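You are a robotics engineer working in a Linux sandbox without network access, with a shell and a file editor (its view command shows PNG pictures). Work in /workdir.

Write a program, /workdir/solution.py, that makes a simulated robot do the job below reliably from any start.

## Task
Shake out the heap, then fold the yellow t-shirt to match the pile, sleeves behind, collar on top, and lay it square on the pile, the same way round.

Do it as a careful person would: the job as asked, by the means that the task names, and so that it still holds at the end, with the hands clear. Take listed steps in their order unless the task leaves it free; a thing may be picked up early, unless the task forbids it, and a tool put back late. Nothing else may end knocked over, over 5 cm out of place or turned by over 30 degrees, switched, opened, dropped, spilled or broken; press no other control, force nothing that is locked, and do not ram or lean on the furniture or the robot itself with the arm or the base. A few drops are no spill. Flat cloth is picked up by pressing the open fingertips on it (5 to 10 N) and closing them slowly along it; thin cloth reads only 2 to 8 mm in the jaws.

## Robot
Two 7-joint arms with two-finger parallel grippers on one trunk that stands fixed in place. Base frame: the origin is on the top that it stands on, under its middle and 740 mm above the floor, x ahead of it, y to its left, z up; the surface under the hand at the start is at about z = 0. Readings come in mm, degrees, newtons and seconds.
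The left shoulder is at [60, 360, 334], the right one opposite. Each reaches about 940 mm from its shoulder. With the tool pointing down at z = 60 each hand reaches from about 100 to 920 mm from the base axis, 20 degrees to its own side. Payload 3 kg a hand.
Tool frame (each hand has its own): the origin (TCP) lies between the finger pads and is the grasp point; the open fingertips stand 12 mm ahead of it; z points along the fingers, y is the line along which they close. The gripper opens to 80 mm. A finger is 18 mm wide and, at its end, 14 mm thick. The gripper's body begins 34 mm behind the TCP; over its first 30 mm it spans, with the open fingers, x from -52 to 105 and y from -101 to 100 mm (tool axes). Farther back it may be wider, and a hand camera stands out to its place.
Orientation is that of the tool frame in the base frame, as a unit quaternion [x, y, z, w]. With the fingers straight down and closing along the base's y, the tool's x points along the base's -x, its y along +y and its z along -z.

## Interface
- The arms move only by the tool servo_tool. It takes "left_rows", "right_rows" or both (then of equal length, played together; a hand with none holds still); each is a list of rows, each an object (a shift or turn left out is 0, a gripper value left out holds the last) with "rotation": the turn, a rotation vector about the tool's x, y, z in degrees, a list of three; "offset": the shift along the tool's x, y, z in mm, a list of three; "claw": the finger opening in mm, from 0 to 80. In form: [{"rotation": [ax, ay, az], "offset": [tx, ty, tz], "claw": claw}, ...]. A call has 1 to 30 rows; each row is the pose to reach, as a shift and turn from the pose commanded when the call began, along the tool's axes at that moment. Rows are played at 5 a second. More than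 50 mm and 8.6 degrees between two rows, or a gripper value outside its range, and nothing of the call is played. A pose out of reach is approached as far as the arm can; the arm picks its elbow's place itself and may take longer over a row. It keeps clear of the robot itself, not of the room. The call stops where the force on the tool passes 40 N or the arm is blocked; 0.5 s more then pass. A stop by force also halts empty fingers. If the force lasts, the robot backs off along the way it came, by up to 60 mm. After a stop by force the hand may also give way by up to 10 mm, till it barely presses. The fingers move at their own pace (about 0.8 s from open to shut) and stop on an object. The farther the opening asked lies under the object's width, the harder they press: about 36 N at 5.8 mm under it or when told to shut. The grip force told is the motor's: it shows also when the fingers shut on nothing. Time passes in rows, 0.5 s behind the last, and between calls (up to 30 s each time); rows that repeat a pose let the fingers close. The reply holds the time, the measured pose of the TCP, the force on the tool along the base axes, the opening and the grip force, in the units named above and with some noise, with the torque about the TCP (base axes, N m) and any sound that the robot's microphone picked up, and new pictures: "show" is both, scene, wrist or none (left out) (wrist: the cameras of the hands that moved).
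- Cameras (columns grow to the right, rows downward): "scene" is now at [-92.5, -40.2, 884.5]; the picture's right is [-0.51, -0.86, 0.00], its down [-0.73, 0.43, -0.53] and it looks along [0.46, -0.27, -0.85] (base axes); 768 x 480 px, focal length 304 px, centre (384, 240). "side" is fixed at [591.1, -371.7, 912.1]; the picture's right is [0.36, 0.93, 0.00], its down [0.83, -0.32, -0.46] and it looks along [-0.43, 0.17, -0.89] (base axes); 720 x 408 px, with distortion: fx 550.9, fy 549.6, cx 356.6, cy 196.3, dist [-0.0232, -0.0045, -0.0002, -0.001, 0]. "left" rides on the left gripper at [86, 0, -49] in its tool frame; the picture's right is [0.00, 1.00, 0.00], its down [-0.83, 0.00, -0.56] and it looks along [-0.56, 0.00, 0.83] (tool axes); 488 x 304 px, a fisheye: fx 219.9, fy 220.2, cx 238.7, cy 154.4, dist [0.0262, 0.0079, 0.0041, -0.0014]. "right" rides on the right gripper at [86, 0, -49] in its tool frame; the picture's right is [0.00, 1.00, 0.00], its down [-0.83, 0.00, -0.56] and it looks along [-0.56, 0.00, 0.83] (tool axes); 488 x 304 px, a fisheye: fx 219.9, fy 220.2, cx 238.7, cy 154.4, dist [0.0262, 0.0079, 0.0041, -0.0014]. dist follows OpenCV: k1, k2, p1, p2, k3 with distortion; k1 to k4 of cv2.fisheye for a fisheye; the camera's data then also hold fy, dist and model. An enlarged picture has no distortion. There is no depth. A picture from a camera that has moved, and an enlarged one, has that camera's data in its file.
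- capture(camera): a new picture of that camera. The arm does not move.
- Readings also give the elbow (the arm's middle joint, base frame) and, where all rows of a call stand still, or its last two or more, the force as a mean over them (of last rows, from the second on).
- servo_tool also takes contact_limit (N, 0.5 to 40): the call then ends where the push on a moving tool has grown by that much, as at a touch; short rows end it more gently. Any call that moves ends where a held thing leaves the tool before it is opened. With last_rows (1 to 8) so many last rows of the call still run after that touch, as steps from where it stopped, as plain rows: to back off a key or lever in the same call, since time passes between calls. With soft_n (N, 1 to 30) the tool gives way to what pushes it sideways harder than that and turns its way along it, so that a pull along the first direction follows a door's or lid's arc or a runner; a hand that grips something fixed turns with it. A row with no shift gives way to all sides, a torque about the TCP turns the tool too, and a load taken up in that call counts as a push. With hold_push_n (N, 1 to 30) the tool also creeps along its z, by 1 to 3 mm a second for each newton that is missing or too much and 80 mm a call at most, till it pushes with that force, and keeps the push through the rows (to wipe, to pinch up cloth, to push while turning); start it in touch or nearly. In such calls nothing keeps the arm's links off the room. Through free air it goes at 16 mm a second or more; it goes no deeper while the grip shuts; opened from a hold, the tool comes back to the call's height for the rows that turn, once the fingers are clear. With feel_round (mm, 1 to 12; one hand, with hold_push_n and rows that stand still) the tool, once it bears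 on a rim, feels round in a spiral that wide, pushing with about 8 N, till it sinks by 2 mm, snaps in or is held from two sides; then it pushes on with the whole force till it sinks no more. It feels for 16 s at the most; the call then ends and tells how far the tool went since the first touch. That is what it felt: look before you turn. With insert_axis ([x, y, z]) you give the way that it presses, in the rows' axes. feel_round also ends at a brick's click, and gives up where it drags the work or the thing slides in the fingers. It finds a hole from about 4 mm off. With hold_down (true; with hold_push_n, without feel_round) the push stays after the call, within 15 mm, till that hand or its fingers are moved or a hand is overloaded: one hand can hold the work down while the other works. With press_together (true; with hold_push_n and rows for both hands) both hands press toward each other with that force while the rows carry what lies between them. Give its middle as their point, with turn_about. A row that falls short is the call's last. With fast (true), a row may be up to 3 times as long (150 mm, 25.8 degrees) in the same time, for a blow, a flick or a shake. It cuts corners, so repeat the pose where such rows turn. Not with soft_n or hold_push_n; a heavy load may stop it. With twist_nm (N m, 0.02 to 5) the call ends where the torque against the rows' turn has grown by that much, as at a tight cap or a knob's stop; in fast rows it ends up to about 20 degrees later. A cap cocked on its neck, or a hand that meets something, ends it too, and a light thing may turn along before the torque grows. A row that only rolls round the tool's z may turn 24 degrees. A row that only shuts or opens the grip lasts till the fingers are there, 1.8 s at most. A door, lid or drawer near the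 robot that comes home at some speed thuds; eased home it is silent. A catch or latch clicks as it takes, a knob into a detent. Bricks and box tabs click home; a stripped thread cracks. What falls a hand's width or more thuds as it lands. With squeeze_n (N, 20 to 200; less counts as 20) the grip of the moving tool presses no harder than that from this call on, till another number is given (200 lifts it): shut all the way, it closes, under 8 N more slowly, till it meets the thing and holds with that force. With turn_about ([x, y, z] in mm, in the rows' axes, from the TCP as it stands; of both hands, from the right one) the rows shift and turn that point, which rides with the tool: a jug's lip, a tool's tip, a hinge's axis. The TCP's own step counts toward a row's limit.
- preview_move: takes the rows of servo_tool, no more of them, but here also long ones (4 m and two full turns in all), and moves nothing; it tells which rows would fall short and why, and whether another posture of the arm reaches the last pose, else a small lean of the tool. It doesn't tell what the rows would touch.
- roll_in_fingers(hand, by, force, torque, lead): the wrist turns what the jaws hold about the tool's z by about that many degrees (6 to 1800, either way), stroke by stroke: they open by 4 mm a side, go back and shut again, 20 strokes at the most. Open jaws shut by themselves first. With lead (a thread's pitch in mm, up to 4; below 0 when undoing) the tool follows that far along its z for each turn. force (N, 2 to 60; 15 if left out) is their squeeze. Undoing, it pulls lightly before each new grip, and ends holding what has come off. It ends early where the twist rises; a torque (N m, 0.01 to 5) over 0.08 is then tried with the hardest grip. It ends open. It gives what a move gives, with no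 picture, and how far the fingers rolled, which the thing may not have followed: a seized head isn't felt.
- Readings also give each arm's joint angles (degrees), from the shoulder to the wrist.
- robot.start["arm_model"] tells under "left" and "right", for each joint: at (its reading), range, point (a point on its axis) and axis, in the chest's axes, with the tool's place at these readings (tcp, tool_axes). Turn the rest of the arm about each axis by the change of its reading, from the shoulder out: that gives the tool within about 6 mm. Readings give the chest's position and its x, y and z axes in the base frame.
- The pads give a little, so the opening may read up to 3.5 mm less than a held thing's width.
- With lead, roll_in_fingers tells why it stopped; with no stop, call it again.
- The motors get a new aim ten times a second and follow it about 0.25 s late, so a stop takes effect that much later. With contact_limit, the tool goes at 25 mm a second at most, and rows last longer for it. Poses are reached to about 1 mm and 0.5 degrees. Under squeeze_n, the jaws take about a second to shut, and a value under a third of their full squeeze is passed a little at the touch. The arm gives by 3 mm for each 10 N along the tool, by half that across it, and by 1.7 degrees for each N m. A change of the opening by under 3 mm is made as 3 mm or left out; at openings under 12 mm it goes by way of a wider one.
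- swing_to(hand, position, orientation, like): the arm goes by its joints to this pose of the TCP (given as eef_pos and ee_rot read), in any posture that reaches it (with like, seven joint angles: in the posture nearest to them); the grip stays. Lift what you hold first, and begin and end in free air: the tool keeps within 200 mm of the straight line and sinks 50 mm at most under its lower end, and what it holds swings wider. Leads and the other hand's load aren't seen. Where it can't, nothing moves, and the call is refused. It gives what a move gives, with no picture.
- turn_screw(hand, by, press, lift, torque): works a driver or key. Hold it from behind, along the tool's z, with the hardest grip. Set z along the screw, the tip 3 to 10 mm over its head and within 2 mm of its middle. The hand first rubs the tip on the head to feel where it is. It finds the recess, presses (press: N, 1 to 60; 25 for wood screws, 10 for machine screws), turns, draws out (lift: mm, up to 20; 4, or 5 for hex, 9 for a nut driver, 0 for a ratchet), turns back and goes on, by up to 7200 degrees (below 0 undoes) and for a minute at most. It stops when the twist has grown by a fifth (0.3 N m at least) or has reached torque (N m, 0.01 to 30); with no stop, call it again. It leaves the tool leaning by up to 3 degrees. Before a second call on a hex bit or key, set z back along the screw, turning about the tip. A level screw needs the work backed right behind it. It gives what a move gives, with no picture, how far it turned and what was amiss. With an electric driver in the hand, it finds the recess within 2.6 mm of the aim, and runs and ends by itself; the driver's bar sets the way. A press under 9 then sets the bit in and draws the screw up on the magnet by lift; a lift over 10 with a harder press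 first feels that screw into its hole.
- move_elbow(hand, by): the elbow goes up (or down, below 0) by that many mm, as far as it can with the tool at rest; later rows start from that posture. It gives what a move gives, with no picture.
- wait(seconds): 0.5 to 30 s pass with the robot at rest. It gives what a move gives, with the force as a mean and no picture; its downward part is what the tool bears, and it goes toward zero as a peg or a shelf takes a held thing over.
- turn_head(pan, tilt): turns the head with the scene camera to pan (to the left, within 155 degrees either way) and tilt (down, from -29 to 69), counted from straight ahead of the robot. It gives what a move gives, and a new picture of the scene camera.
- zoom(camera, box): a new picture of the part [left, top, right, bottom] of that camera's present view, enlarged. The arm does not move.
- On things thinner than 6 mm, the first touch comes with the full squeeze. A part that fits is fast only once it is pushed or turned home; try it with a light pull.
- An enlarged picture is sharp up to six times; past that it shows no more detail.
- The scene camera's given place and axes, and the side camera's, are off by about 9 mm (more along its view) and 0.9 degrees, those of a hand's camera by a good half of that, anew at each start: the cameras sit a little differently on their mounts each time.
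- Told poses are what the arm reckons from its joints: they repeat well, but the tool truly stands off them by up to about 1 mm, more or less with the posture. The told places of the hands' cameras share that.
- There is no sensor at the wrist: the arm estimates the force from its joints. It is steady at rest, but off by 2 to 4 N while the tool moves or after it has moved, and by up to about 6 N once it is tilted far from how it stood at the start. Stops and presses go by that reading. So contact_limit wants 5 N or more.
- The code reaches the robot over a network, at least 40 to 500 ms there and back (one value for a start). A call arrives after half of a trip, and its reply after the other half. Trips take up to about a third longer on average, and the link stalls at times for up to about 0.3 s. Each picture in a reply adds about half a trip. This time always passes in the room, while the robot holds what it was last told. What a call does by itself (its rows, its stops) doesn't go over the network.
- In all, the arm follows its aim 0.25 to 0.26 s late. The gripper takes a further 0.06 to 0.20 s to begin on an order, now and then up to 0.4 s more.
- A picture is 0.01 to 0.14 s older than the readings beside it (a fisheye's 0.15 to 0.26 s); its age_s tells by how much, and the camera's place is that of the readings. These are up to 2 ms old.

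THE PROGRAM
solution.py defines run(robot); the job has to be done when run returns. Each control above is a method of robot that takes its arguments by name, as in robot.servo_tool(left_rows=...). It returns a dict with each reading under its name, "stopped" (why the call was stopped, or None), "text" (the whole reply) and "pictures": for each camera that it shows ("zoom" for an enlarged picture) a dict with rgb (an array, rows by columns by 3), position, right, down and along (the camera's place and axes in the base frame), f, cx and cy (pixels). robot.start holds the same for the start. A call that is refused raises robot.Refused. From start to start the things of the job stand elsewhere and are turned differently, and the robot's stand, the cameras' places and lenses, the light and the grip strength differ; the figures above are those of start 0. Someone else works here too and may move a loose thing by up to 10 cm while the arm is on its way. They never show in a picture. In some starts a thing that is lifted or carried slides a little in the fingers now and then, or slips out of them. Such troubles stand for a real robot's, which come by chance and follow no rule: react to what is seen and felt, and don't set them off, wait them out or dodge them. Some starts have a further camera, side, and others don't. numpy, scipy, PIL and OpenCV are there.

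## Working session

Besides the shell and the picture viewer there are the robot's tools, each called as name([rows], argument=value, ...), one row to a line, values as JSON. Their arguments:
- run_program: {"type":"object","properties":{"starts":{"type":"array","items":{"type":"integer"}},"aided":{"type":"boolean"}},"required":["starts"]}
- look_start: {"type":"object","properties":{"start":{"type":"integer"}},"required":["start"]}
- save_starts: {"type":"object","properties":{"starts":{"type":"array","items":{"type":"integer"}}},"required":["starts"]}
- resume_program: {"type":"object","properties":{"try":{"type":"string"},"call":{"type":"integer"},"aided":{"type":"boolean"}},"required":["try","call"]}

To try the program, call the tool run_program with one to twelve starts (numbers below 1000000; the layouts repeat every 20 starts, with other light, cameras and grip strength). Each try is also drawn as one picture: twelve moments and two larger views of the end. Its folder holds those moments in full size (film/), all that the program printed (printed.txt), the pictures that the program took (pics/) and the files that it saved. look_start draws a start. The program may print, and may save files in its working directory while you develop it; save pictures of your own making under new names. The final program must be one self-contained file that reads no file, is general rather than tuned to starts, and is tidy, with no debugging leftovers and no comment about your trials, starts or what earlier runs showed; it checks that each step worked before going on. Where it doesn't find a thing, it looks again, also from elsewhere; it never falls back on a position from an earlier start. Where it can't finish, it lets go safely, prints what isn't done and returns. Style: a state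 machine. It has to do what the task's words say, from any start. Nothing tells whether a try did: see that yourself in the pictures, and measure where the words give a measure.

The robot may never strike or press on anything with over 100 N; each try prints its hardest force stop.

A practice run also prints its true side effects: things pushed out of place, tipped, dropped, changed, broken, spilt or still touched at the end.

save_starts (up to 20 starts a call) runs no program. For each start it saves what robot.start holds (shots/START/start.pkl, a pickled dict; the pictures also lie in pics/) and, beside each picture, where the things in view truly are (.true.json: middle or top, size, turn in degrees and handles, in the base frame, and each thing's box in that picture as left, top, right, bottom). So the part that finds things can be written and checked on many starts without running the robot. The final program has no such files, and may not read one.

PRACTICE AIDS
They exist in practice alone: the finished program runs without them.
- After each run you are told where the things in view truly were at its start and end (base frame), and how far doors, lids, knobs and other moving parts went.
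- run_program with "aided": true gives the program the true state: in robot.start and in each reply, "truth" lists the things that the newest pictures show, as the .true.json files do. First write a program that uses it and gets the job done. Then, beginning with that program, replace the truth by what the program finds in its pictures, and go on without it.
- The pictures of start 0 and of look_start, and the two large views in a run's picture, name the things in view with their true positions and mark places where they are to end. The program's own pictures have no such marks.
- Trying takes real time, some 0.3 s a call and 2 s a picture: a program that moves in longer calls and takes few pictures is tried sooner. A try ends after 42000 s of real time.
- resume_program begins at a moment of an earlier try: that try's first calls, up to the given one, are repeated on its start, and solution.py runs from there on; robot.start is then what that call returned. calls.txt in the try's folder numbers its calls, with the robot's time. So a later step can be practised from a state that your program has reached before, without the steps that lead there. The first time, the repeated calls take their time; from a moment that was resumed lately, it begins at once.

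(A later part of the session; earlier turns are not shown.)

View /workdir/pics/all0.png

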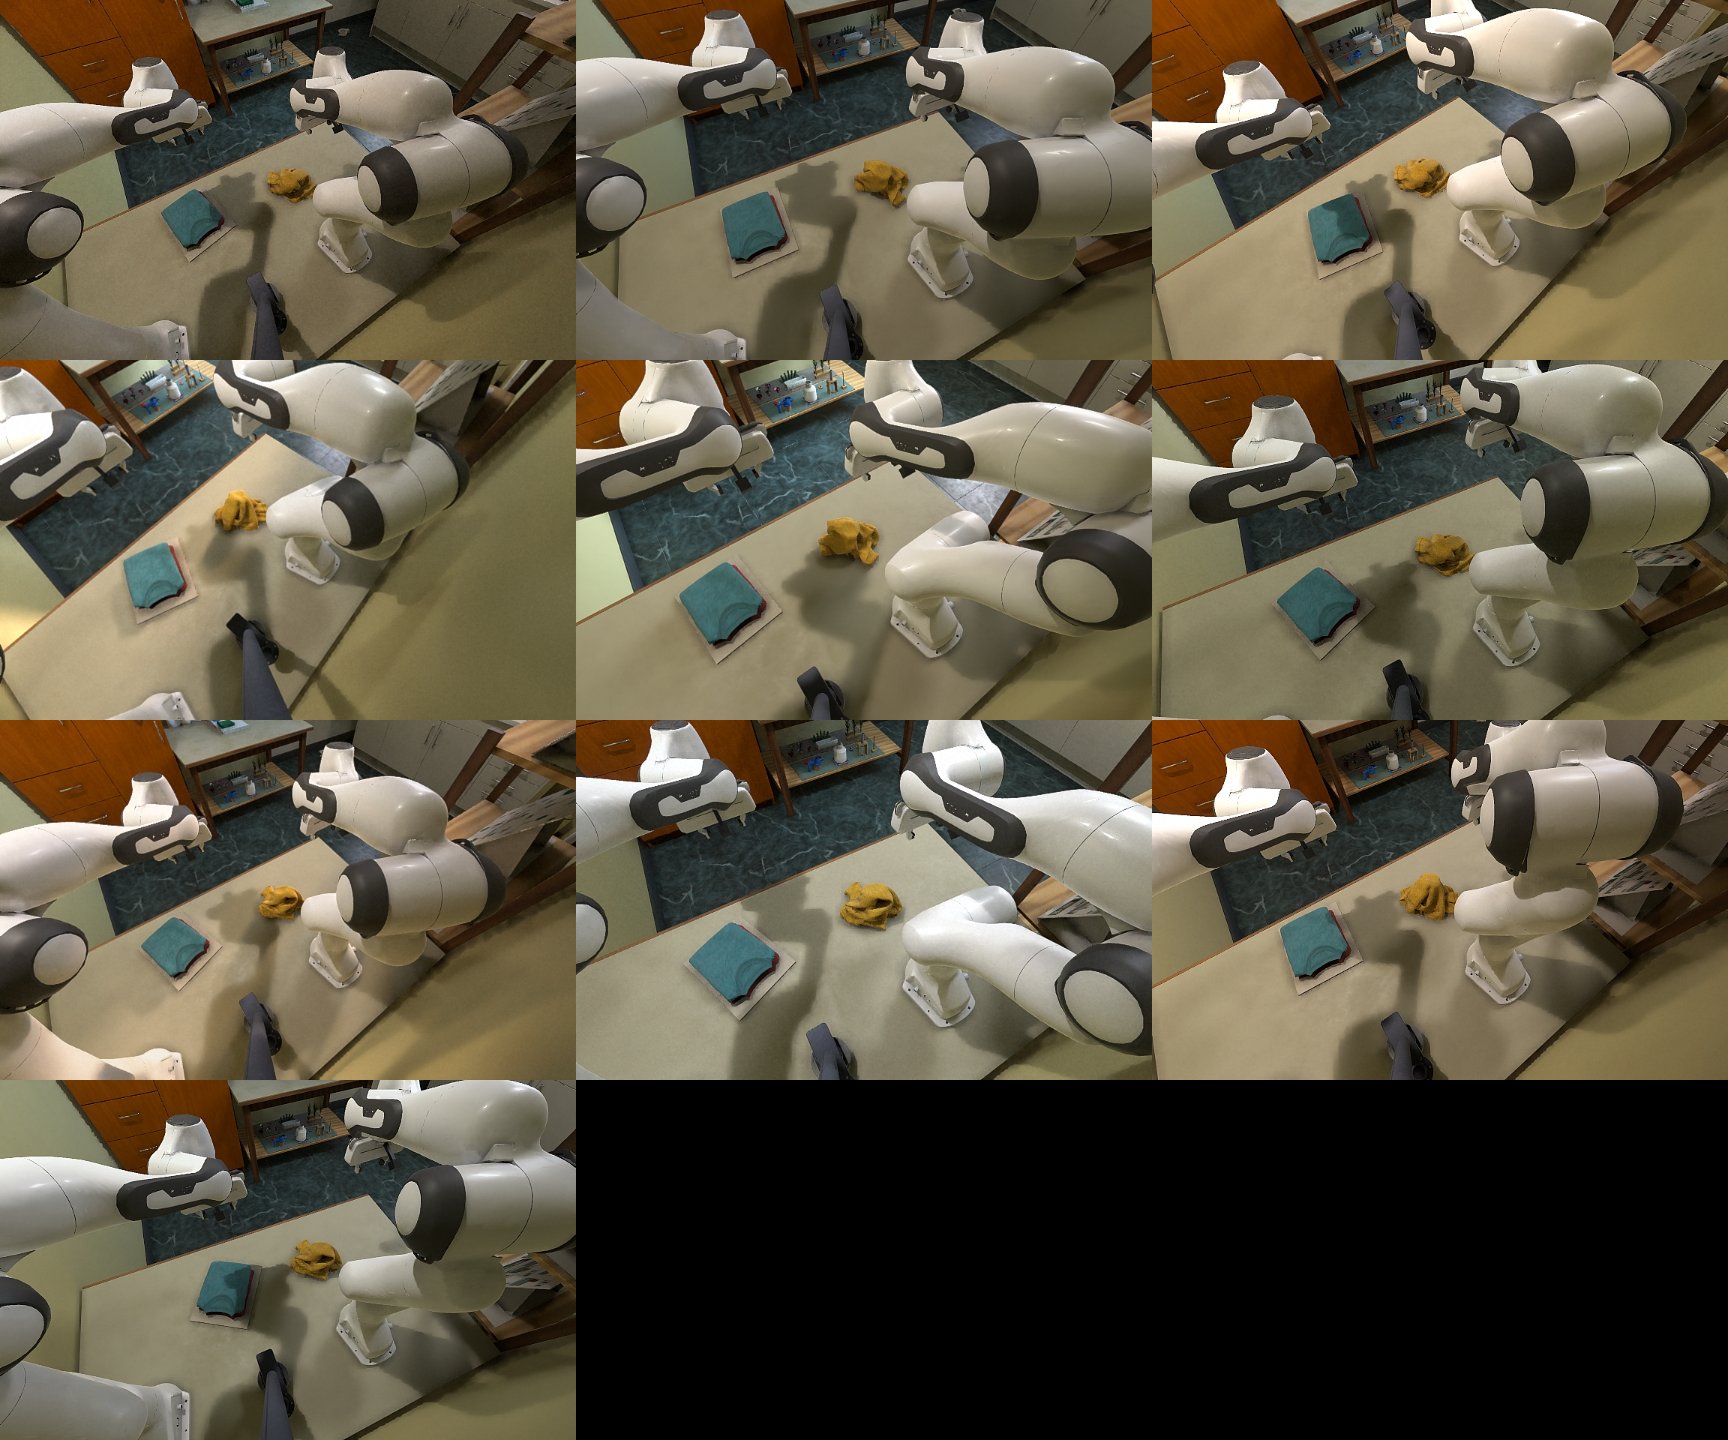

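View /workdir/pics/all1.png

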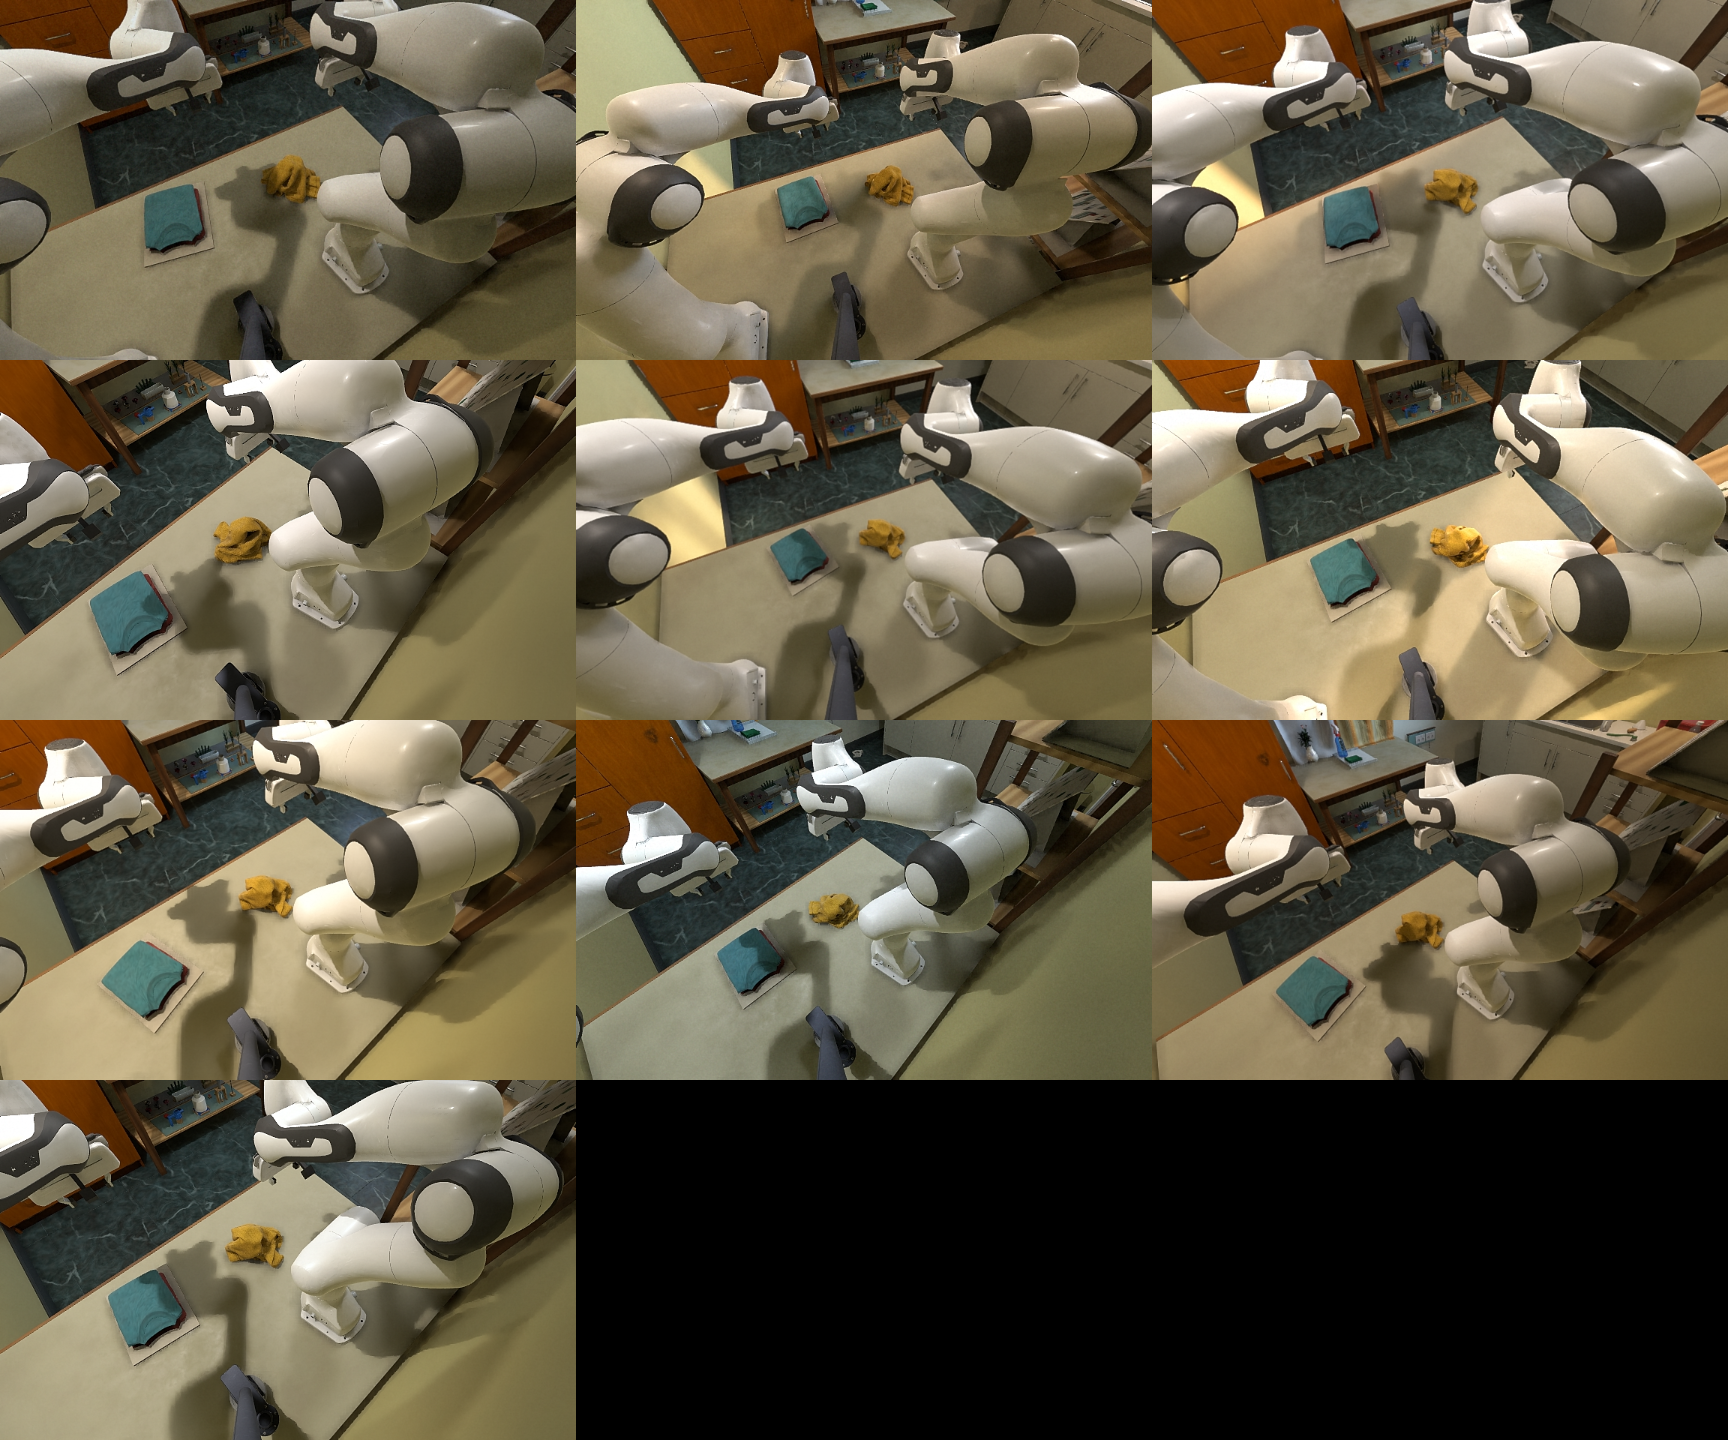

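```bash
mkdir -p /workdir/dev && cd /workdir && cat > dev/base.py <<'EOF'
import math
import numpy as np
import cv2
from scipy.spatial.transform import Rotation as Rot, Slerp

HANDS = ("left", "right")
DOWN = Rot.from_quat([0, 1, 0, 0])


def down(yaw=0.0, lean=None):
    r = Rot.from_euler("z", yaw, degrees=True) * DOWN
    if lean is not None:
        r = Rot.from_rotvec(lean, degrees=True) * r
    return r


class Cam:
    def __init__(self, p):
        self.rgb = p["rgb"]
        self.pos = np.array(p["position"], float)
        self.R = np.array([p["right"], p["down"], p["along"]], float)
        self.fx = p["f"]; self.fy = p.get("fy", p["f"]); self.cx = p["cx"]; self.cy = p["cy"]
        self.model = p.get("model"); self.dist = np.array(p.get("dist", [0] * 5), float)

    def project(self, P):
        q = (np.asarray(P, float) - self.pos) @ self.R.T
        z = np.maximum(q[..., 2], 1e-3)
        x, y = q[..., 0] / z, q[..., 1] / z
        k = self.dist
        if self.model == "fisheye":
            r = np.hypot(x, y) + 1e-9
            t = np.arctan(r)
            s = t * (1 + k[0] * t**2 + k[1] * t**4 + k[2] * t**6 + k[3] * t**8) / r
            x, y = x * s, y * s
        elif self.model == "radial":
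            r2 = np.minimum(x * x + y * y, 1.5)
            s = 1 + k[0] * r2 + k[1] * r2**2 + k[4] * r2**3
            x, y = x * s + 2 * k[2] * x * y + k[3] * (r2 + 2 * x * x), y * s + k[2] * (r2 + 2 * y * y) + 2 * k[3] * x * y
        return np.stack([self.fx * x + self.cx, self.fy * y + self.cy], -1)

    def top(self, x0, x1, y0, y1, res, z=0.0):
        xs = np.arange(x1, x0, -res); ys = np.arange(y1, y0, -res)
        X, Y = np.meshgrid(xs, ys, indexing="ij")
        uv = self.project(np.stack([X, Y, np.full_like(X, z, dtype=float)], -1)).astype(np.float32)
        return cv2.remap(self.rgb, uv[..., 0] - 0.5, uv[..., 1] - 0.5, cv2.INTER_LINEAR)


class Bot:
    def __init__(self, robot):
        self.r = robot
        self.s = robot.start

    def call(self, name, **kw):
        out = getattr(self.r, name)(**kw)
        if "left_eef_pos" in out:
            self.s = out
        return out

    def pos(self, h):
        return np.array(self.s[h + "_eef_pos"], float)

    def rot(self, h):
        return Rot.from_quat(self.s[h + "_ee_rot"])

    def rows(self, h, poses):
        p0, r0 = self.pos(h), self.rot(h)
        rows = []
        for p, r, c in poses:
            row = {"offset": r0.inv().apply(np.asarray(p, float) - p0).tolist(),
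                   "rotation": (r0.inv() * r).as_rotvec(degrees=True).tolist()}
            if c is not None:
                row["claw"] = float(c)
            rows.append(row)
        return rows

    def play(self, paths, **kw):
        n = len(next(iter(paths.values())))
        for i in range(0, n, 30):
            out = self.call("servo_tool", **{h + "_rows": self.rows(h, p[i:i + 30]) for h, p in paths.items()}, **kw)
            if out["stopped"]:
                print("stopped:", out["stopped"])
                break
        return out

    def move(self, goals, step=45.0, turn=8.0, hold=0, **kw):
        """goals: hand -> list of (pos, rot, claw)"""
        goals = {h: (g if isinstance(g, list) else [g]) for h, g in goals.items()}
        cur = {h: (self.pos(h), self.rot(h)) for h in goals}
        paths = {h: [] for h in goals}
        for k in range(len(next(iter(goals.values())))):
            n = 1
            seg = {}
            for h in goals:
                p, r, c = (tuple(goals[h][k]) + (None, None))[:3]
                p = cur[h][0] if p is None else np.asarray(p, float)
                r = cur[h][1] if r is None else r
                d = (r * cur[h][1].inv()).as_rotvec(degrees=True)
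                n = max(n, math.ceil(np.linalg.norm(p - cur[h][0]) / step), math.ceil(np.linalg.norm(d) / turn))
                seg[h] = (p, r, c, d)
            for h, (p, r, c, d) in seg.items():
                for i in range(1, n + 1):
                    paths[h].append((cur[h][0] + (p - cur[h][0]) * i / n, Rot.from_rotvec(d * i / n, degrees=True) * cur[h][1], c))
                cur[h] = (p, r)
        for h in paths:
            paths[h] += [paths[h][-1]] * hold
        return self.play(paths, **kw)
EOF
cat > dev/e1.py <<'EOF'

import time, pickle
def run(robot):
    b = Bot(robot)
    t=time.time()
    o=b.move({"left": ([250, 620, 400], down(0)), "right": ([200, -750, 400], down(0))})
    print(o["text"], time.time()-t)
    o=b.call("turn_head", pan=-15, tilt=60)
    print(o["text"], time.time()-t)
    c=Cam(o["pictures"]["scene"])
    for P in ([420,117,40],[351,-322,30]):
        u,v=c.project(P)
        o=b.call("zoom", camera="scene", box=[int(u-64),int(v-50),int(u+64),int(v+50)])
        print(o.keys(), o["text"], {k:(v.shape if k=="rgb" else v) for k,v in o["pictures"]["zoom"].items()}, time.time()-t)
    o=b.call("capture", camera="side")
    o=b.call("turn_head", pan=20, tilt=69)
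    o=b.call("turn_head", pan=-70, tilt=40)
    o=b.call("turn_head", pan=70, tilt=40)
    print(o.get("truth"))
EOF
cat dev/base.py dev/e1.py > solution.py
```

```text
(no output)
```

run_program(starts=[0], aided=true)

```text
start 0: the program ran to its end; ended at 15 s after 8 calls; force stops 1, the hardest at 127 N; side effects: none; picture: runs/002_start0/film.png
truly, at the start (base frame, mm): yellow t-shirt middle [351.0, -322.0, 32.0], its own corners (two of the hem, then the upper outer ends) [[355.0, -401.0, 1.0], [347.0, -329.0, 1.0], [449.0, -273.0, 1.0], [274.0, -377.0, 1.0]], the middle of its top edge [373.0, -238.0, 5.0], 21% lying open; folded teal t-shirt middle [420.0, 117.0, 39.0], turned 103.0 degrees; folded red t-shirt middle [409.0, 105.0, 18.0], turned 100.0 degrees; clothes board middle [416.0, 112.0, 4.0], turned 102.0 degrees
truly, at the end (base frame, mm): yellow t-shirt middle [351.0, -322.0, 32.0], its own corners (two of the hem, then the upper outer ends) [[355.0, -401.0, 1.0], [347.0, -329.0, 1.0], [449.0, -273.0, 1.0], [274.0, -377.0, 1.0]], the middle of its top edge [373.0, -238.0, 5.0], 21% lying open
 -13.3, 71.1, -51.7]
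right_elbow: [-53.0, -314.9, 636.8]
left joints allow a turn about the tool's z of: [240.0, -210.0]
right joints allow a turn about the tool's z of: [240.0, -200.0]
chest position: [0.0, -0.1, 334.1]
chest axes: [[1.0, 0.0001, 0.0], [-0.0001, 1.0, 0.0001], [0.0, -0.0001, 1.0]]
head pan, tilt: [-30.8, 57.7]
stops so far: 1, the hardest at 127 N
stopped in row 16 (left hand): the force on the tool passed its limit at 127 N (the readings are from after the stop); the commanded pose is now the measured one 6.441491365432739
time_s: 5.3
left_eef_pos: [305.1, 511.0, 380.1]
left_ee_rot: [0.003, 1.0, -0.006, 0.004]
left_ft_force: [-0.5, -0.8, 1.5]
left_torque: [-0.07, -0.02, 0.14]
left_grip_width: 80.1
left_grasp_force: 0.1
left_joint angles: [2.1, -57.3, -26.2, 153.4, -21.3, 81.2, -9.9]
left_elbow: [-164.1, 404.9, 567.0]
right_eef_pos: [229.4, -700.5, 381.6]
right_ee_rot: [0.0, 1.0, 0.001, 0.001]
right_ft_force: [0.8, -0.3, 0.2]
right_torque: [0.12, 0.13, 0.13]
right_grip_width: 80.1
right_grasp_force: 0.2
right_joint angles: [-37.0, -34.6, -22.8, 141.9, -13.2, 71.1, -51.7]
right_elbow: [-53.0, -314.9, 636.8]
chest position: [0.0, -0.1, 334.1]
chest axes: [[1.0, 0.0, 0.0], [0.0, 1.0, 0.0], [0.0, 0.0, 1.0]]
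head pan, tilt: [-15.0, 60.0]
stops so far: 1, the hardest at 127 N 10.221464395523071
dict_keys(['stopped', 'text', '4.80 times; it has an f, cx and cy of its own', 'truth', 'pictures']) 4.80 times; it has an f, cx and cy of its own {'position': array([-87.1, -19.4, 881.3]), 'right': array([-0.2581, -0.9661,  0.    ]), 'down': array([-0.8369,  0.2236, -0.4996]), 'along': array([ 0.4827, -0.129 , -0.8662]), 'f': 1457.0, 'cx': 787.2, 'cy': 201.6, 'age_s': 0.014, 'rgb': (480, 768, 3)} 12.029369831085205
dict_keys(['stopped', 'text', '4.80 times; it has an f, cx and cy of its own', 'truth', 'pictures']) 4.80 times; it has an f, cx and cy of its own {'position': array([-87.1, -19.4, 881.3]), 'right': array([-0.2581, -0.9661,  0.    ]), 'down': array([-0.8369,  0.2236, -0.4996]), 'along': array([ 0.4827, -0.129 , -0.8662]), 'f': 1457.0, 'cx': 120.0, 'cy': 254.4, 'age_s': 0.029, 'rgb': (480, 768, 3)} 13.787748098373413
[{'name': 'yellow t-shirt', 'centre': [351.0, -322.0, 32.0], 'corners': [[468.0, -274.0, 8.0], [395.0, -223.0, 2.0], [251.0, -393.0, 4.0], [300.0, -423.0, 4.0]], 'top_z': 111.0, 'own_corners': [[355.0, -401.0, 1.0], [347.0, -329.0, 1.0], [449.0, -273.0, 1.0], [274.0, -377.0, 1.0]], 'lies_open': 0.21, 'neck': [373.0, -238.0, 5.0]}]
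```

```bash
cd /workdir; ls -R runs/002_start0; cat runs/002_start0/calls.txt; head -20 runs/002_start0/printed.txt
```

```text
runs/002_start0:
calls.txt
film
film.png
pics
printed.txt
solution.py

runs/002_start0/film:
00_0s.png
01_0s.png
02_5s.png
03_5s.png
04_9s.png
05_9s.png
06_11s.png
07_11s.png
08_14s.png
09_14s.png
10_15s.png
11_15s.png

runs/002_start0/pics:
000_left.json
000_left.png
000_right.json
000_right.png
000_scene.json
000_scene.png
000_side.json
000_side.png
002_scene.json
002_scene.png
003_zoom.json
003_zoom.png
004_zoom.json
004_zoom.png
005_side.json
005_side.png
006_scene.json
006_scene.png
007_scene.json
007_scene.png
008_scene.json
008_scene.png
1 3.8 s servo_tool
2 5.3 s turn_head
3 5.8 s zoom
4 6.2 s zoom
5 6.7 s capture
6 8.6 s turn_head
7 11.1 s turn_head
8 14.2 s turn_head
stopped: stopped in row 16 (left hand): the force on the tool passed its limit at 127 N (the readings are from after the stop); the commanded pose is now the measured one
time_s: 3.8
left_eef_pos: [305.2, 511.1, 380.1]
left_ee_rot: [0.004, 1.0, -0.005, 0.004]
left_ft_force: [-0.1, -5.6, 1.3]
left_torque: [0.21, -0.11, 0.02]
left_grip_width: 80.1
left_grasp_force: 0.0
left_joint angles: [2.1, -57.3, -26.2, 153.5, -21.4, 81.2, -9.9]
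left_elbow: [-164.1, 404.9, 567.0]
right_eef_pos: [228.9, -701.4, 381.7]
right_ee_rot: [0.0, 1.0, 0.002, 0.001]
right_ft_force: [0.6, 0.1, 0.8]
right_torque: [0.09, 0.12, 0.09]
right_grip_width: 80.1
right_grasp_force: 0.1
right_joint angles: [-37.0, -34.6, -22.9, 141.8, -13.3, 71.1, -51.7]
right_elbow: [-53.0, -314.9, 636.8]
left joints allow a turn about the tool's z of: [240.0, -210.0]
right joints allow a turn about the tool's z of: [240.0, -200.0]
```

View /workdir/runs/002_start0/film.png

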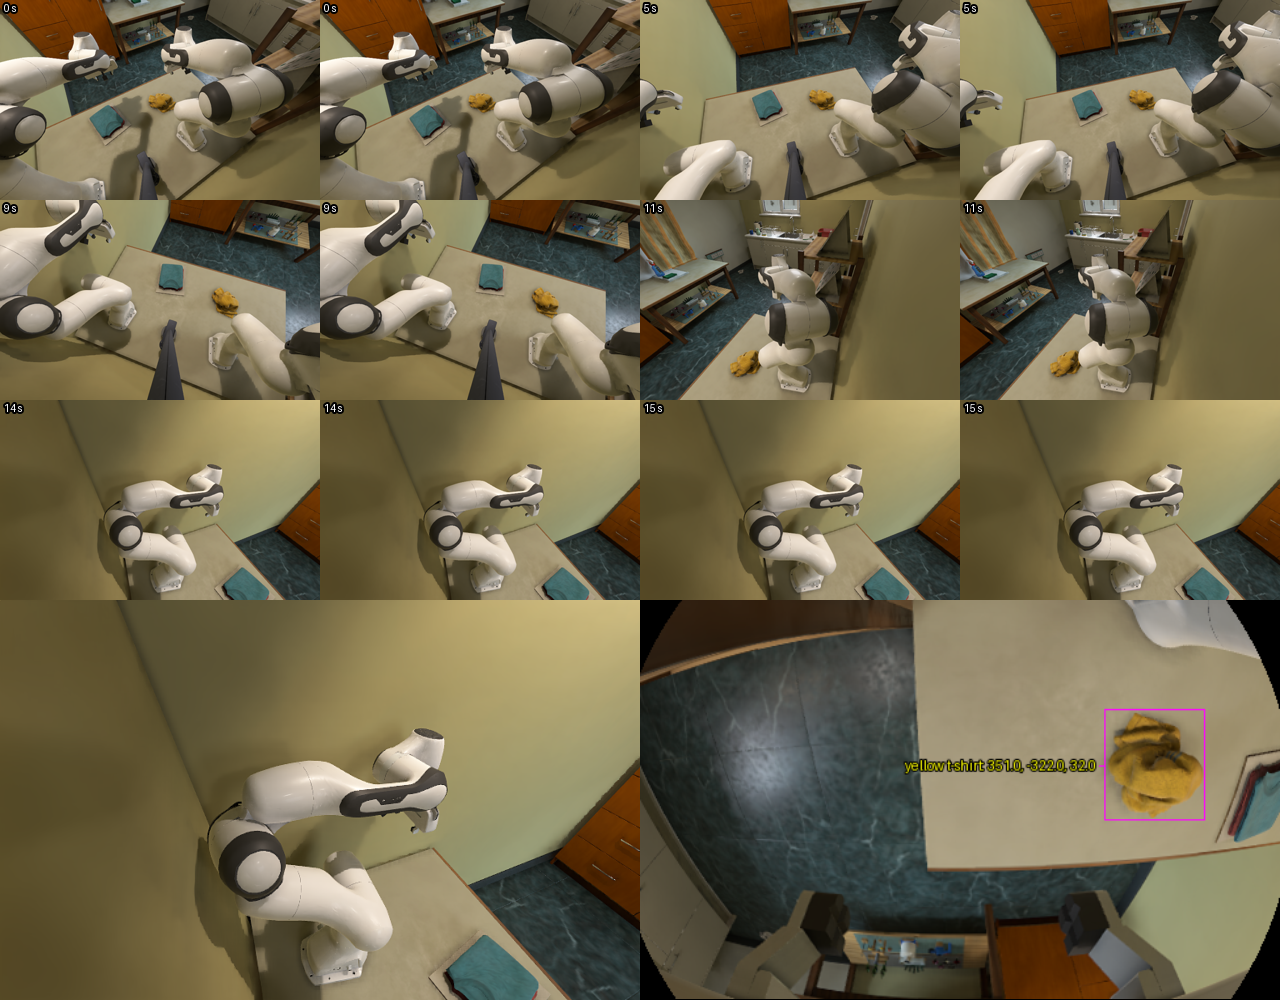

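```bash
cd /workdir; cat > dev/util.py <<'EOF'
import json, sys, numpy as np, cv2
sys.path.insert(0,'/workdir/dev')
from base import Cam
def load(path):
    path=path[:-4] if path.endswith('.png') else path
    d=json.load(open(path+'.json')); d['rgb']=cv2.imread(path+'.png')[:,:,::-1].copy()
    return d
def cam(path): return Cam(load(path))
def grid(im,x1,y1,res,step=100):
    im=im.copy()
    for x in range(-1000,1500,step):
        r=int(round((x1-x)/res))
        if 0<=r<im.shape[0]:
            im[r,::4]=(255,255,255); cv2.putText(im,str(x),(0,r),0,0.35,(255,255,0))
    for y in range(-1500,1500,step):
        c=int(round((y1-y)/res))
        if 0<=c<im.shape[1]:
            im[::4,c]=(255,255,255); cv2.putText(im,str(y),(c,10),0,0.35,(255,255,0))
    return im
def save(p,im): cv2.imwrite(p,im[:,:,::-1] if im.ndim==3 else im)
EOF
python3 -c "
from dev.util import *
a=grid(cam('runs/002_start0/pics/002_scene').top(-400,800,-1000,800,2),800,800,2)
b=grid(cam('runs/002_start0/pics/006_scene').top(-400,800,-1000,800,2),800,800,2)
save('pics/t.png',np.vstack([a,b]))
z=np.hstack([load('runs/002_start0/pics/003_zoom')['rgb'],load('runs/002_start0/pics/004_zoom')['rgb']]); save('pics/z.png',z)
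"
```

```text
(no output)
```

View /workdir/pics/t.png

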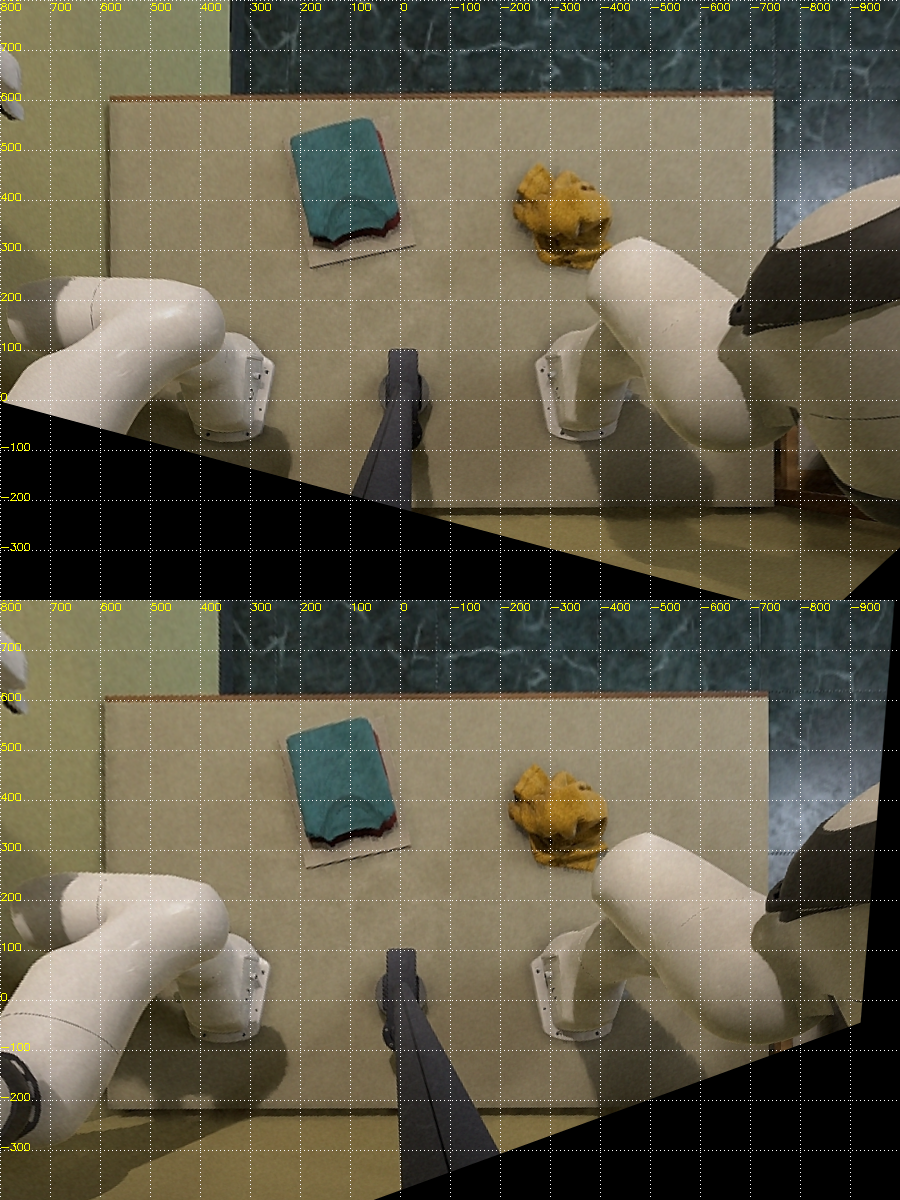

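View /workdir/pics/z.png

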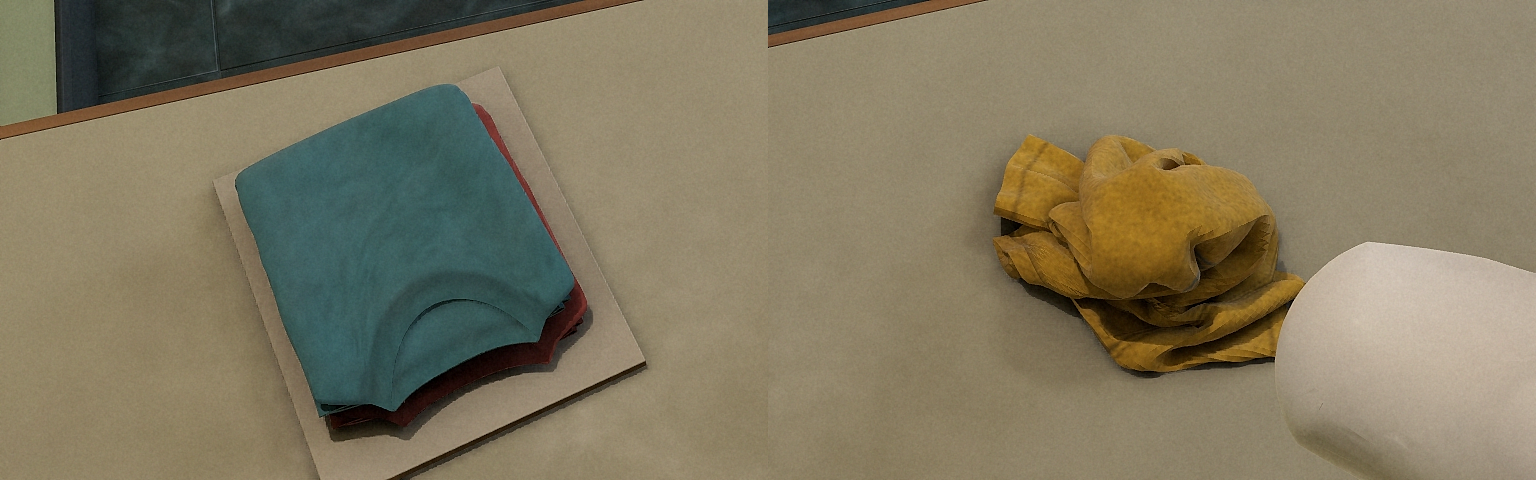

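```bash
cd /workdir
cat > dev/e2.py <<'EOF'

import time, pickle
def run(robot):
    b = Bot(robot)
    t=time.time()
    def rep(tag):
        s=b.s
        tr=[x for x in s.get("truth",[]) if x["name"].startswith("yellow")]
        print(tag, "real %.0f"%(time.time()-t), "sim", s["time_s"], [ (s[h+"_eef_pos"], s[h+"_grip_width"], s[h+"_ft_force"], s[h+"_elbow"]) for h in HANDS], s["stopped"], tr[:1])
    b.move({"left": ([480, 250, 350], down(0)), "right": ([351, -322, 150], down(0), 60)}); rep("above")
    b.move({"right": ([351, -322, 60], down(0), 60)}, step=20, show="wrist"); rep("in")
    b.move({"right": ([351, -322, 60], down(0), 0)}, hold=3); rep("shut")
    b.move({"right": ([420, -322, 400], down(0), 0)}); rep("up")
    b.move({"right": ([450, -322, 650], down(0,[0,-40,0]), 0)}); rep("up")
    b.call("wait", seconds=2); rep("wait")
    b.call("turn_head", pan=-25, tilt=45); rep("look")
    b.call("capture", camera="side")
    b.move({"left": ([450, 100, 250], down(0,[-70,0,0]))}, show="both"); rep("left look")
EOF
cat dev/base.py dev/e2.py > solution.py
```

```text
(no output)
```

run_program(starts=[0,1], aided=true)

```text
start 0: the program ran to its end; ended at 22 s after 9 calls; force stops 0; side effects: tee is still touched; picture: runs/003_start0/film.png
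truly, at the start (base frame, mm): yellow t-shirt middle [351.0, -322.0, 32.0], its own corners (two of the hem, then the upper outer ends) [[355.0, -401.0, 1.0], [347.0, -329.0, 1.0], [449.0, -273.0, 1.0], [274.0, -377.0, 1.0]], the middle of its top edge [373.0, -238.0, 5.0], 21% lying open; folded teal t-shirt middle [420.0, 117.0, 39.0], turned 103.0 degrees; folded red t-shirt middle [409.0, 105.0, 18.0], turned 100.0 degrees; clothes board middle [416.0, 112.0, 4.0], turned 102.0 degrees
truly, at the end (base frame, mm): yellow t-shirt middle [459.0, -319.0, 521.0], its own corners (two of the hem, then the upper outer ends) [[543.0, -306.0, 506.0], [468.0, -272.0, 467.0], [431.0, -277.0, 369.0], [544.0, -327.0, 409.0]], the middle of its top edge [390.0, -309.0, 414.0], 13% lying open; folded teal t-shirt middle [420.0, 117.0, 39.0], turned 103.0 degrees; folded red t-shirt middle [409.0, 105.0, 18.0], turned 100.0 degrees; clothes board middle [416.0, 112.0, 4.0], turned 102.0 degrees
.5, -0.6], [-21.9, -139.0, 559.9])] None [{'name': 'yellow t-shirt', 'centre': [408.0, -322.0, 274.0], 'corners': [[502.0, -266.0, 263.0], [355.0, -241.0, 220.0], [317.0, -369.0, 197.0], [497.0, -360.0, 260.0]], 'top_z': 417.0, 'own_corners': [[475.0, -351.0, 229.0], [476.0, -285.0, 208.0], [380.0, -279.0, 141.0], [418.0, -361.0, 139.0]], 'lies_open': 0.13, 'neck': [352.0, -313.0, 184.0]}]
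up real 269 sim 13.7 [([479.8, 250.3, 349.7], 80.1, [0.7, -0.6, 1.8], [30.1, 379.0, 659.0]), ([449.8, -321.2, 650.9], 4.2, [-0.6, 1.9, -1.9], [-44.9, -141.0, 552.0])] None [{'name': 'yellow t-shirt', 'centre': [458.0, -318.0, 521.0], 'corners': [[560.0, -327.0, 503.0], [476.0, -240.0, 536.0], [367.0, -301.0, 429.0], [410.0, -384.0, 420.0]], 'top_z': 673.0, 'own_corners': [[542.0, -312.0, 506.0], [466.0, -275.0, 467.0], [429.0, -273.0, 371.0], [539.0, -327.0, 408.0]], 'lies_open': 0.13, 'neck': [389.0, -303.0, 415.0]}]
wait real 332 sim 16.6 [([479.8, 250.3, 349.7], 80.1, [0.6, -0.7, 1.9], [30.1, 379.0, 659.0]), ([450.1, -321.2, 650.4], 4.2, [-0.6, 2.0, -2.0], [-44.9, -141.0, 552.0])] None [{'name': 'yellow t-shirt', 'centre': [460.0, -319.0, 521.0], 'corners': [[561.0, -325.0, 431.0], [475.0, -239.0, 536.0], [368.0, -306.0, 428.0], [417.0, -387.0, 420.0]], 'top_z': 672.0, 'own_corners': [[543.0, -306.0, 506.0], [468.0, -272.0, 467.0], [431.0, -277.0, 369.0], [544.0, -326.0, 409.0]], 'lies_open': 0.13, 'neck': [390.0, -309.0, 414.0]}]
look real 364 sim 18.0 [([479.8, 250.3, 349.7], 80.1, [0.7, -0.6, 1.5], [30.1, 379.0, 659.0]), ([450.1, -321.2, 650.4], 4.2, [-0.4, 2.0, -2.1], [-44.9, -141.0, 552.0])] None [{'name': 'yellow t-shirt', 'centre': [459.0, -319.0, 521.0], 'corners': [[561.0, -325.0, 431.0], [475.0, -239.0, 536.0], [368.0, -305.0, 428.0], [416.0, -386.0, 420.0]], 'top_z': 672.0, 'own_corners': [[543.0, -306.0, 506.0], [468.0, -272.0, 467.0], [430.0, -277.0, 369.0], [544.0, -326.0, 409.0]], 'lies_open': 0.13, 'neck': [390.0, -309.0, 414.0]}]
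left look real 443 sim 21.4 [([450.1, 99.2, 250.5], 80.1, [2.2, -3.7, 0.9], [121.9, 354.0, 654.9]), ([450.1, -321.2, 650.4], 4.2, [-0.4, 2.1, -2.1], [-44.9, -141.0, 552.0])] None [{'name': 'yellow t-shirt', 'centre': [459.0, -318.0, 521.0], 'corners': [[561.0, -325.0, 431.0], [475.0, -239.0, 536.0], [368.0, -305.0, 428.0], [416.0, -386.0, 419.0]], 'top_z': 672.0, 'own_corners': [[543.0, -306.0, 506.0], [468.0, -272.0, 467.0], [430.0, -276.0, 369.0], [544.0, -326.0, 409.0]], 'lies_open': 0.13, 'neck': [390.0, -308.0, 414.0]}]

start 1: the program ran to its end; ended at 20 s after 9 calls; force stops 0; side effects: tee is still touched; picture: runs/003_start1/film.png
truly, at the start (base frame, mm): yellow t-shirt middle [373.0, -325.0, 35.0], its own corners (two of the hem, then the upper outer ends) [[417.0, -332.0, 1.0], [367.0, -352.0, 2.0], [257.0, -334.0, 1.0], [413.0, -267.0, 1.0]], the middle of its top edge [343.0, -324.0, 56.0], 18% lying open; folded teal t-shirt middle [393.0, 162.0, 39.0], turned 91.0 degrees; folded red t-shirt middle [383.0, 158.0, 18.0], turned 88.0 degrees; clothes board middle [388.0, 158.0, 4.0], turned 90.0 degrees
truly, at the end (base frame, mm): yellow t-shirt middle [480.0, -313.0, 515.0], its own corners (two of the hem, then the upper outer ends) [[464.0, -273.0, 313.0], [478.0, -335.0, 340.0], [430.0, -347.0, 512.0], [433.0, -322.0, 454.0]], the middle of its top edge [448.0, -321.0, 616.0], 10% lying open; folded teal t-shirt middle [393.0, 162.0, 39.0], turned 91.0 degrees; folded red t-shirt middle [383.0, 158.0, 18.0], turned 88.0 degrees; clothes board middle [388.0, 158.0, 4.0], turned 90.0 degrees
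4, -0.8], [-22.0, -140.0, 560.8])] None [{'name': 'yellow t-shirt', 'centre': [435.0, -318.0, 253.0], 'corners': [[535.0, -341.0, 102.0], [396.0, -257.0, 191.0], [359.0, -327.0, 379.0], [507.0, -382.0, 89.0]], 'top_z': 420.0, 'own_corners': [[440.0, -275.0, 52.0], [406.0, -323.0, 78.0], [363.0, -319.0, 260.0], [384.0, -283.0, 195.0]], 'lies_open': 0.11, 'neck': [396.0, -326.0, 375.0]}]
up real 234 sim 13.2 [([481.0, 249.4, 350.2], 80.1, [-0.9, -0.5, -0.9], [31.0, 375.0, 658.8]), ([450.5, -321.9, 650.8], 4.2, [-0.7, 0.5, -3.0], [-45.8, -142.0, 553.1])] None [{'name': 'yellow t-shirt', 'centre': [482.0, -314.0, 515.0], 'corners': [[577.0, -327.0, 360.0], [538.0, -266.0, 340.0], [416.0, -281.0, 593.0], [466.0, -384.0, 527.0]], 'top_z': 675.0, 'own_corners': [[471.0, -273.0, 314.0], [483.0, -337.0, 341.0], [430.0, -347.0, 513.0], [435.0, -322.0, 454.0]], 'lies_open': 0.1, 'neck': [448.0, -322.0, 617.0]}]
wait real 273 sim 15.8 [([481.0, 249.5, 350.3], 80.1, [-0.9, -0.5, -0.9], [31.0, 375.0, 658.8]), ([450.5, -321.6, 650.3], 4.2, [-0.6, 0.7, -2.9], [-45.9, -140.9, 551.9])] None [{'name': 'yellow t-shirt', 'centre': [481.0, -313.0, 515.0], 'corners': [[571.0, -330.0, 358.0], [535.0, -266.0, 338.0], [416.0, -280.0, 593.0], [466.0, -384.0, 526.0]], 'top_z': 675.0, 'own_corners': [[467.0, -272.0, 313.0], [479.0, -334.0, 340.0], [430.0, -346.0, 512.0], [434.0, -321.0, 454.0]], 'lies_open': 0.1, 'neck': [448.0, -321.0, 616.0]}]
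look real 293 sim 16.9 [([481.0, 249.5, 350.2], 80.1, [-0.9, -0.4, -0.9], [31.0, 375.0, 658.8]), ([450.5, -321.6, 650.3], 4.2, [-0.5, 0.6, -3.0], [-45.9, -140.9, 551.9])] None [{'name': 'yellow t-shirt', 'centre': [481.0, -313.0, 515.0], 'corners': [[571.0, -328.0, 358.0], [532.0, -265.0, 338.0], [413.0, -290.0, 592.0], [466.0, -384.0, 526.0]], 'top_z': 675.0, 'own_corners': [[465.0, -274.0, 313.0], [479.0, -335.0, 340.0], [430.0, -347.0, 512.0], [433.0, -322.0, 454.0]], 'lies_open': 0.1, 'neck': [448.0, -321.0, 616.0]}]
left look real 349 sim 20.2 [([448.7, 101.4, 250.2], 80.1, [0.8, -3.4, -0.2], [121.0, 354.9, 655.1]), ([450.5, -321.6, 650.3], 4.2, [-1.1, 0.5, -3.1], [-46.0, -142.0, 553.0])] None [{'name': 'yellow t-shirt', 'centre': [480.0, -313.0, 515.0], 'corners': [[570.0, -328.0, 358.0], [532.0, -266.0, 338.0], [413.0, -290.0, 592.0], [466.0, -384.0, 526.0]], 'top_z': 675.0, 'own_corners': [[464.0, -273.0, 313.0], [478.0, -335.0, 340.0], [429.0, -347.0, 512.0], [433.0, -322.0, 454.0]], 'lies_open': 0.1, 'neck': [448.0, -321.0, 616.0]}]
```

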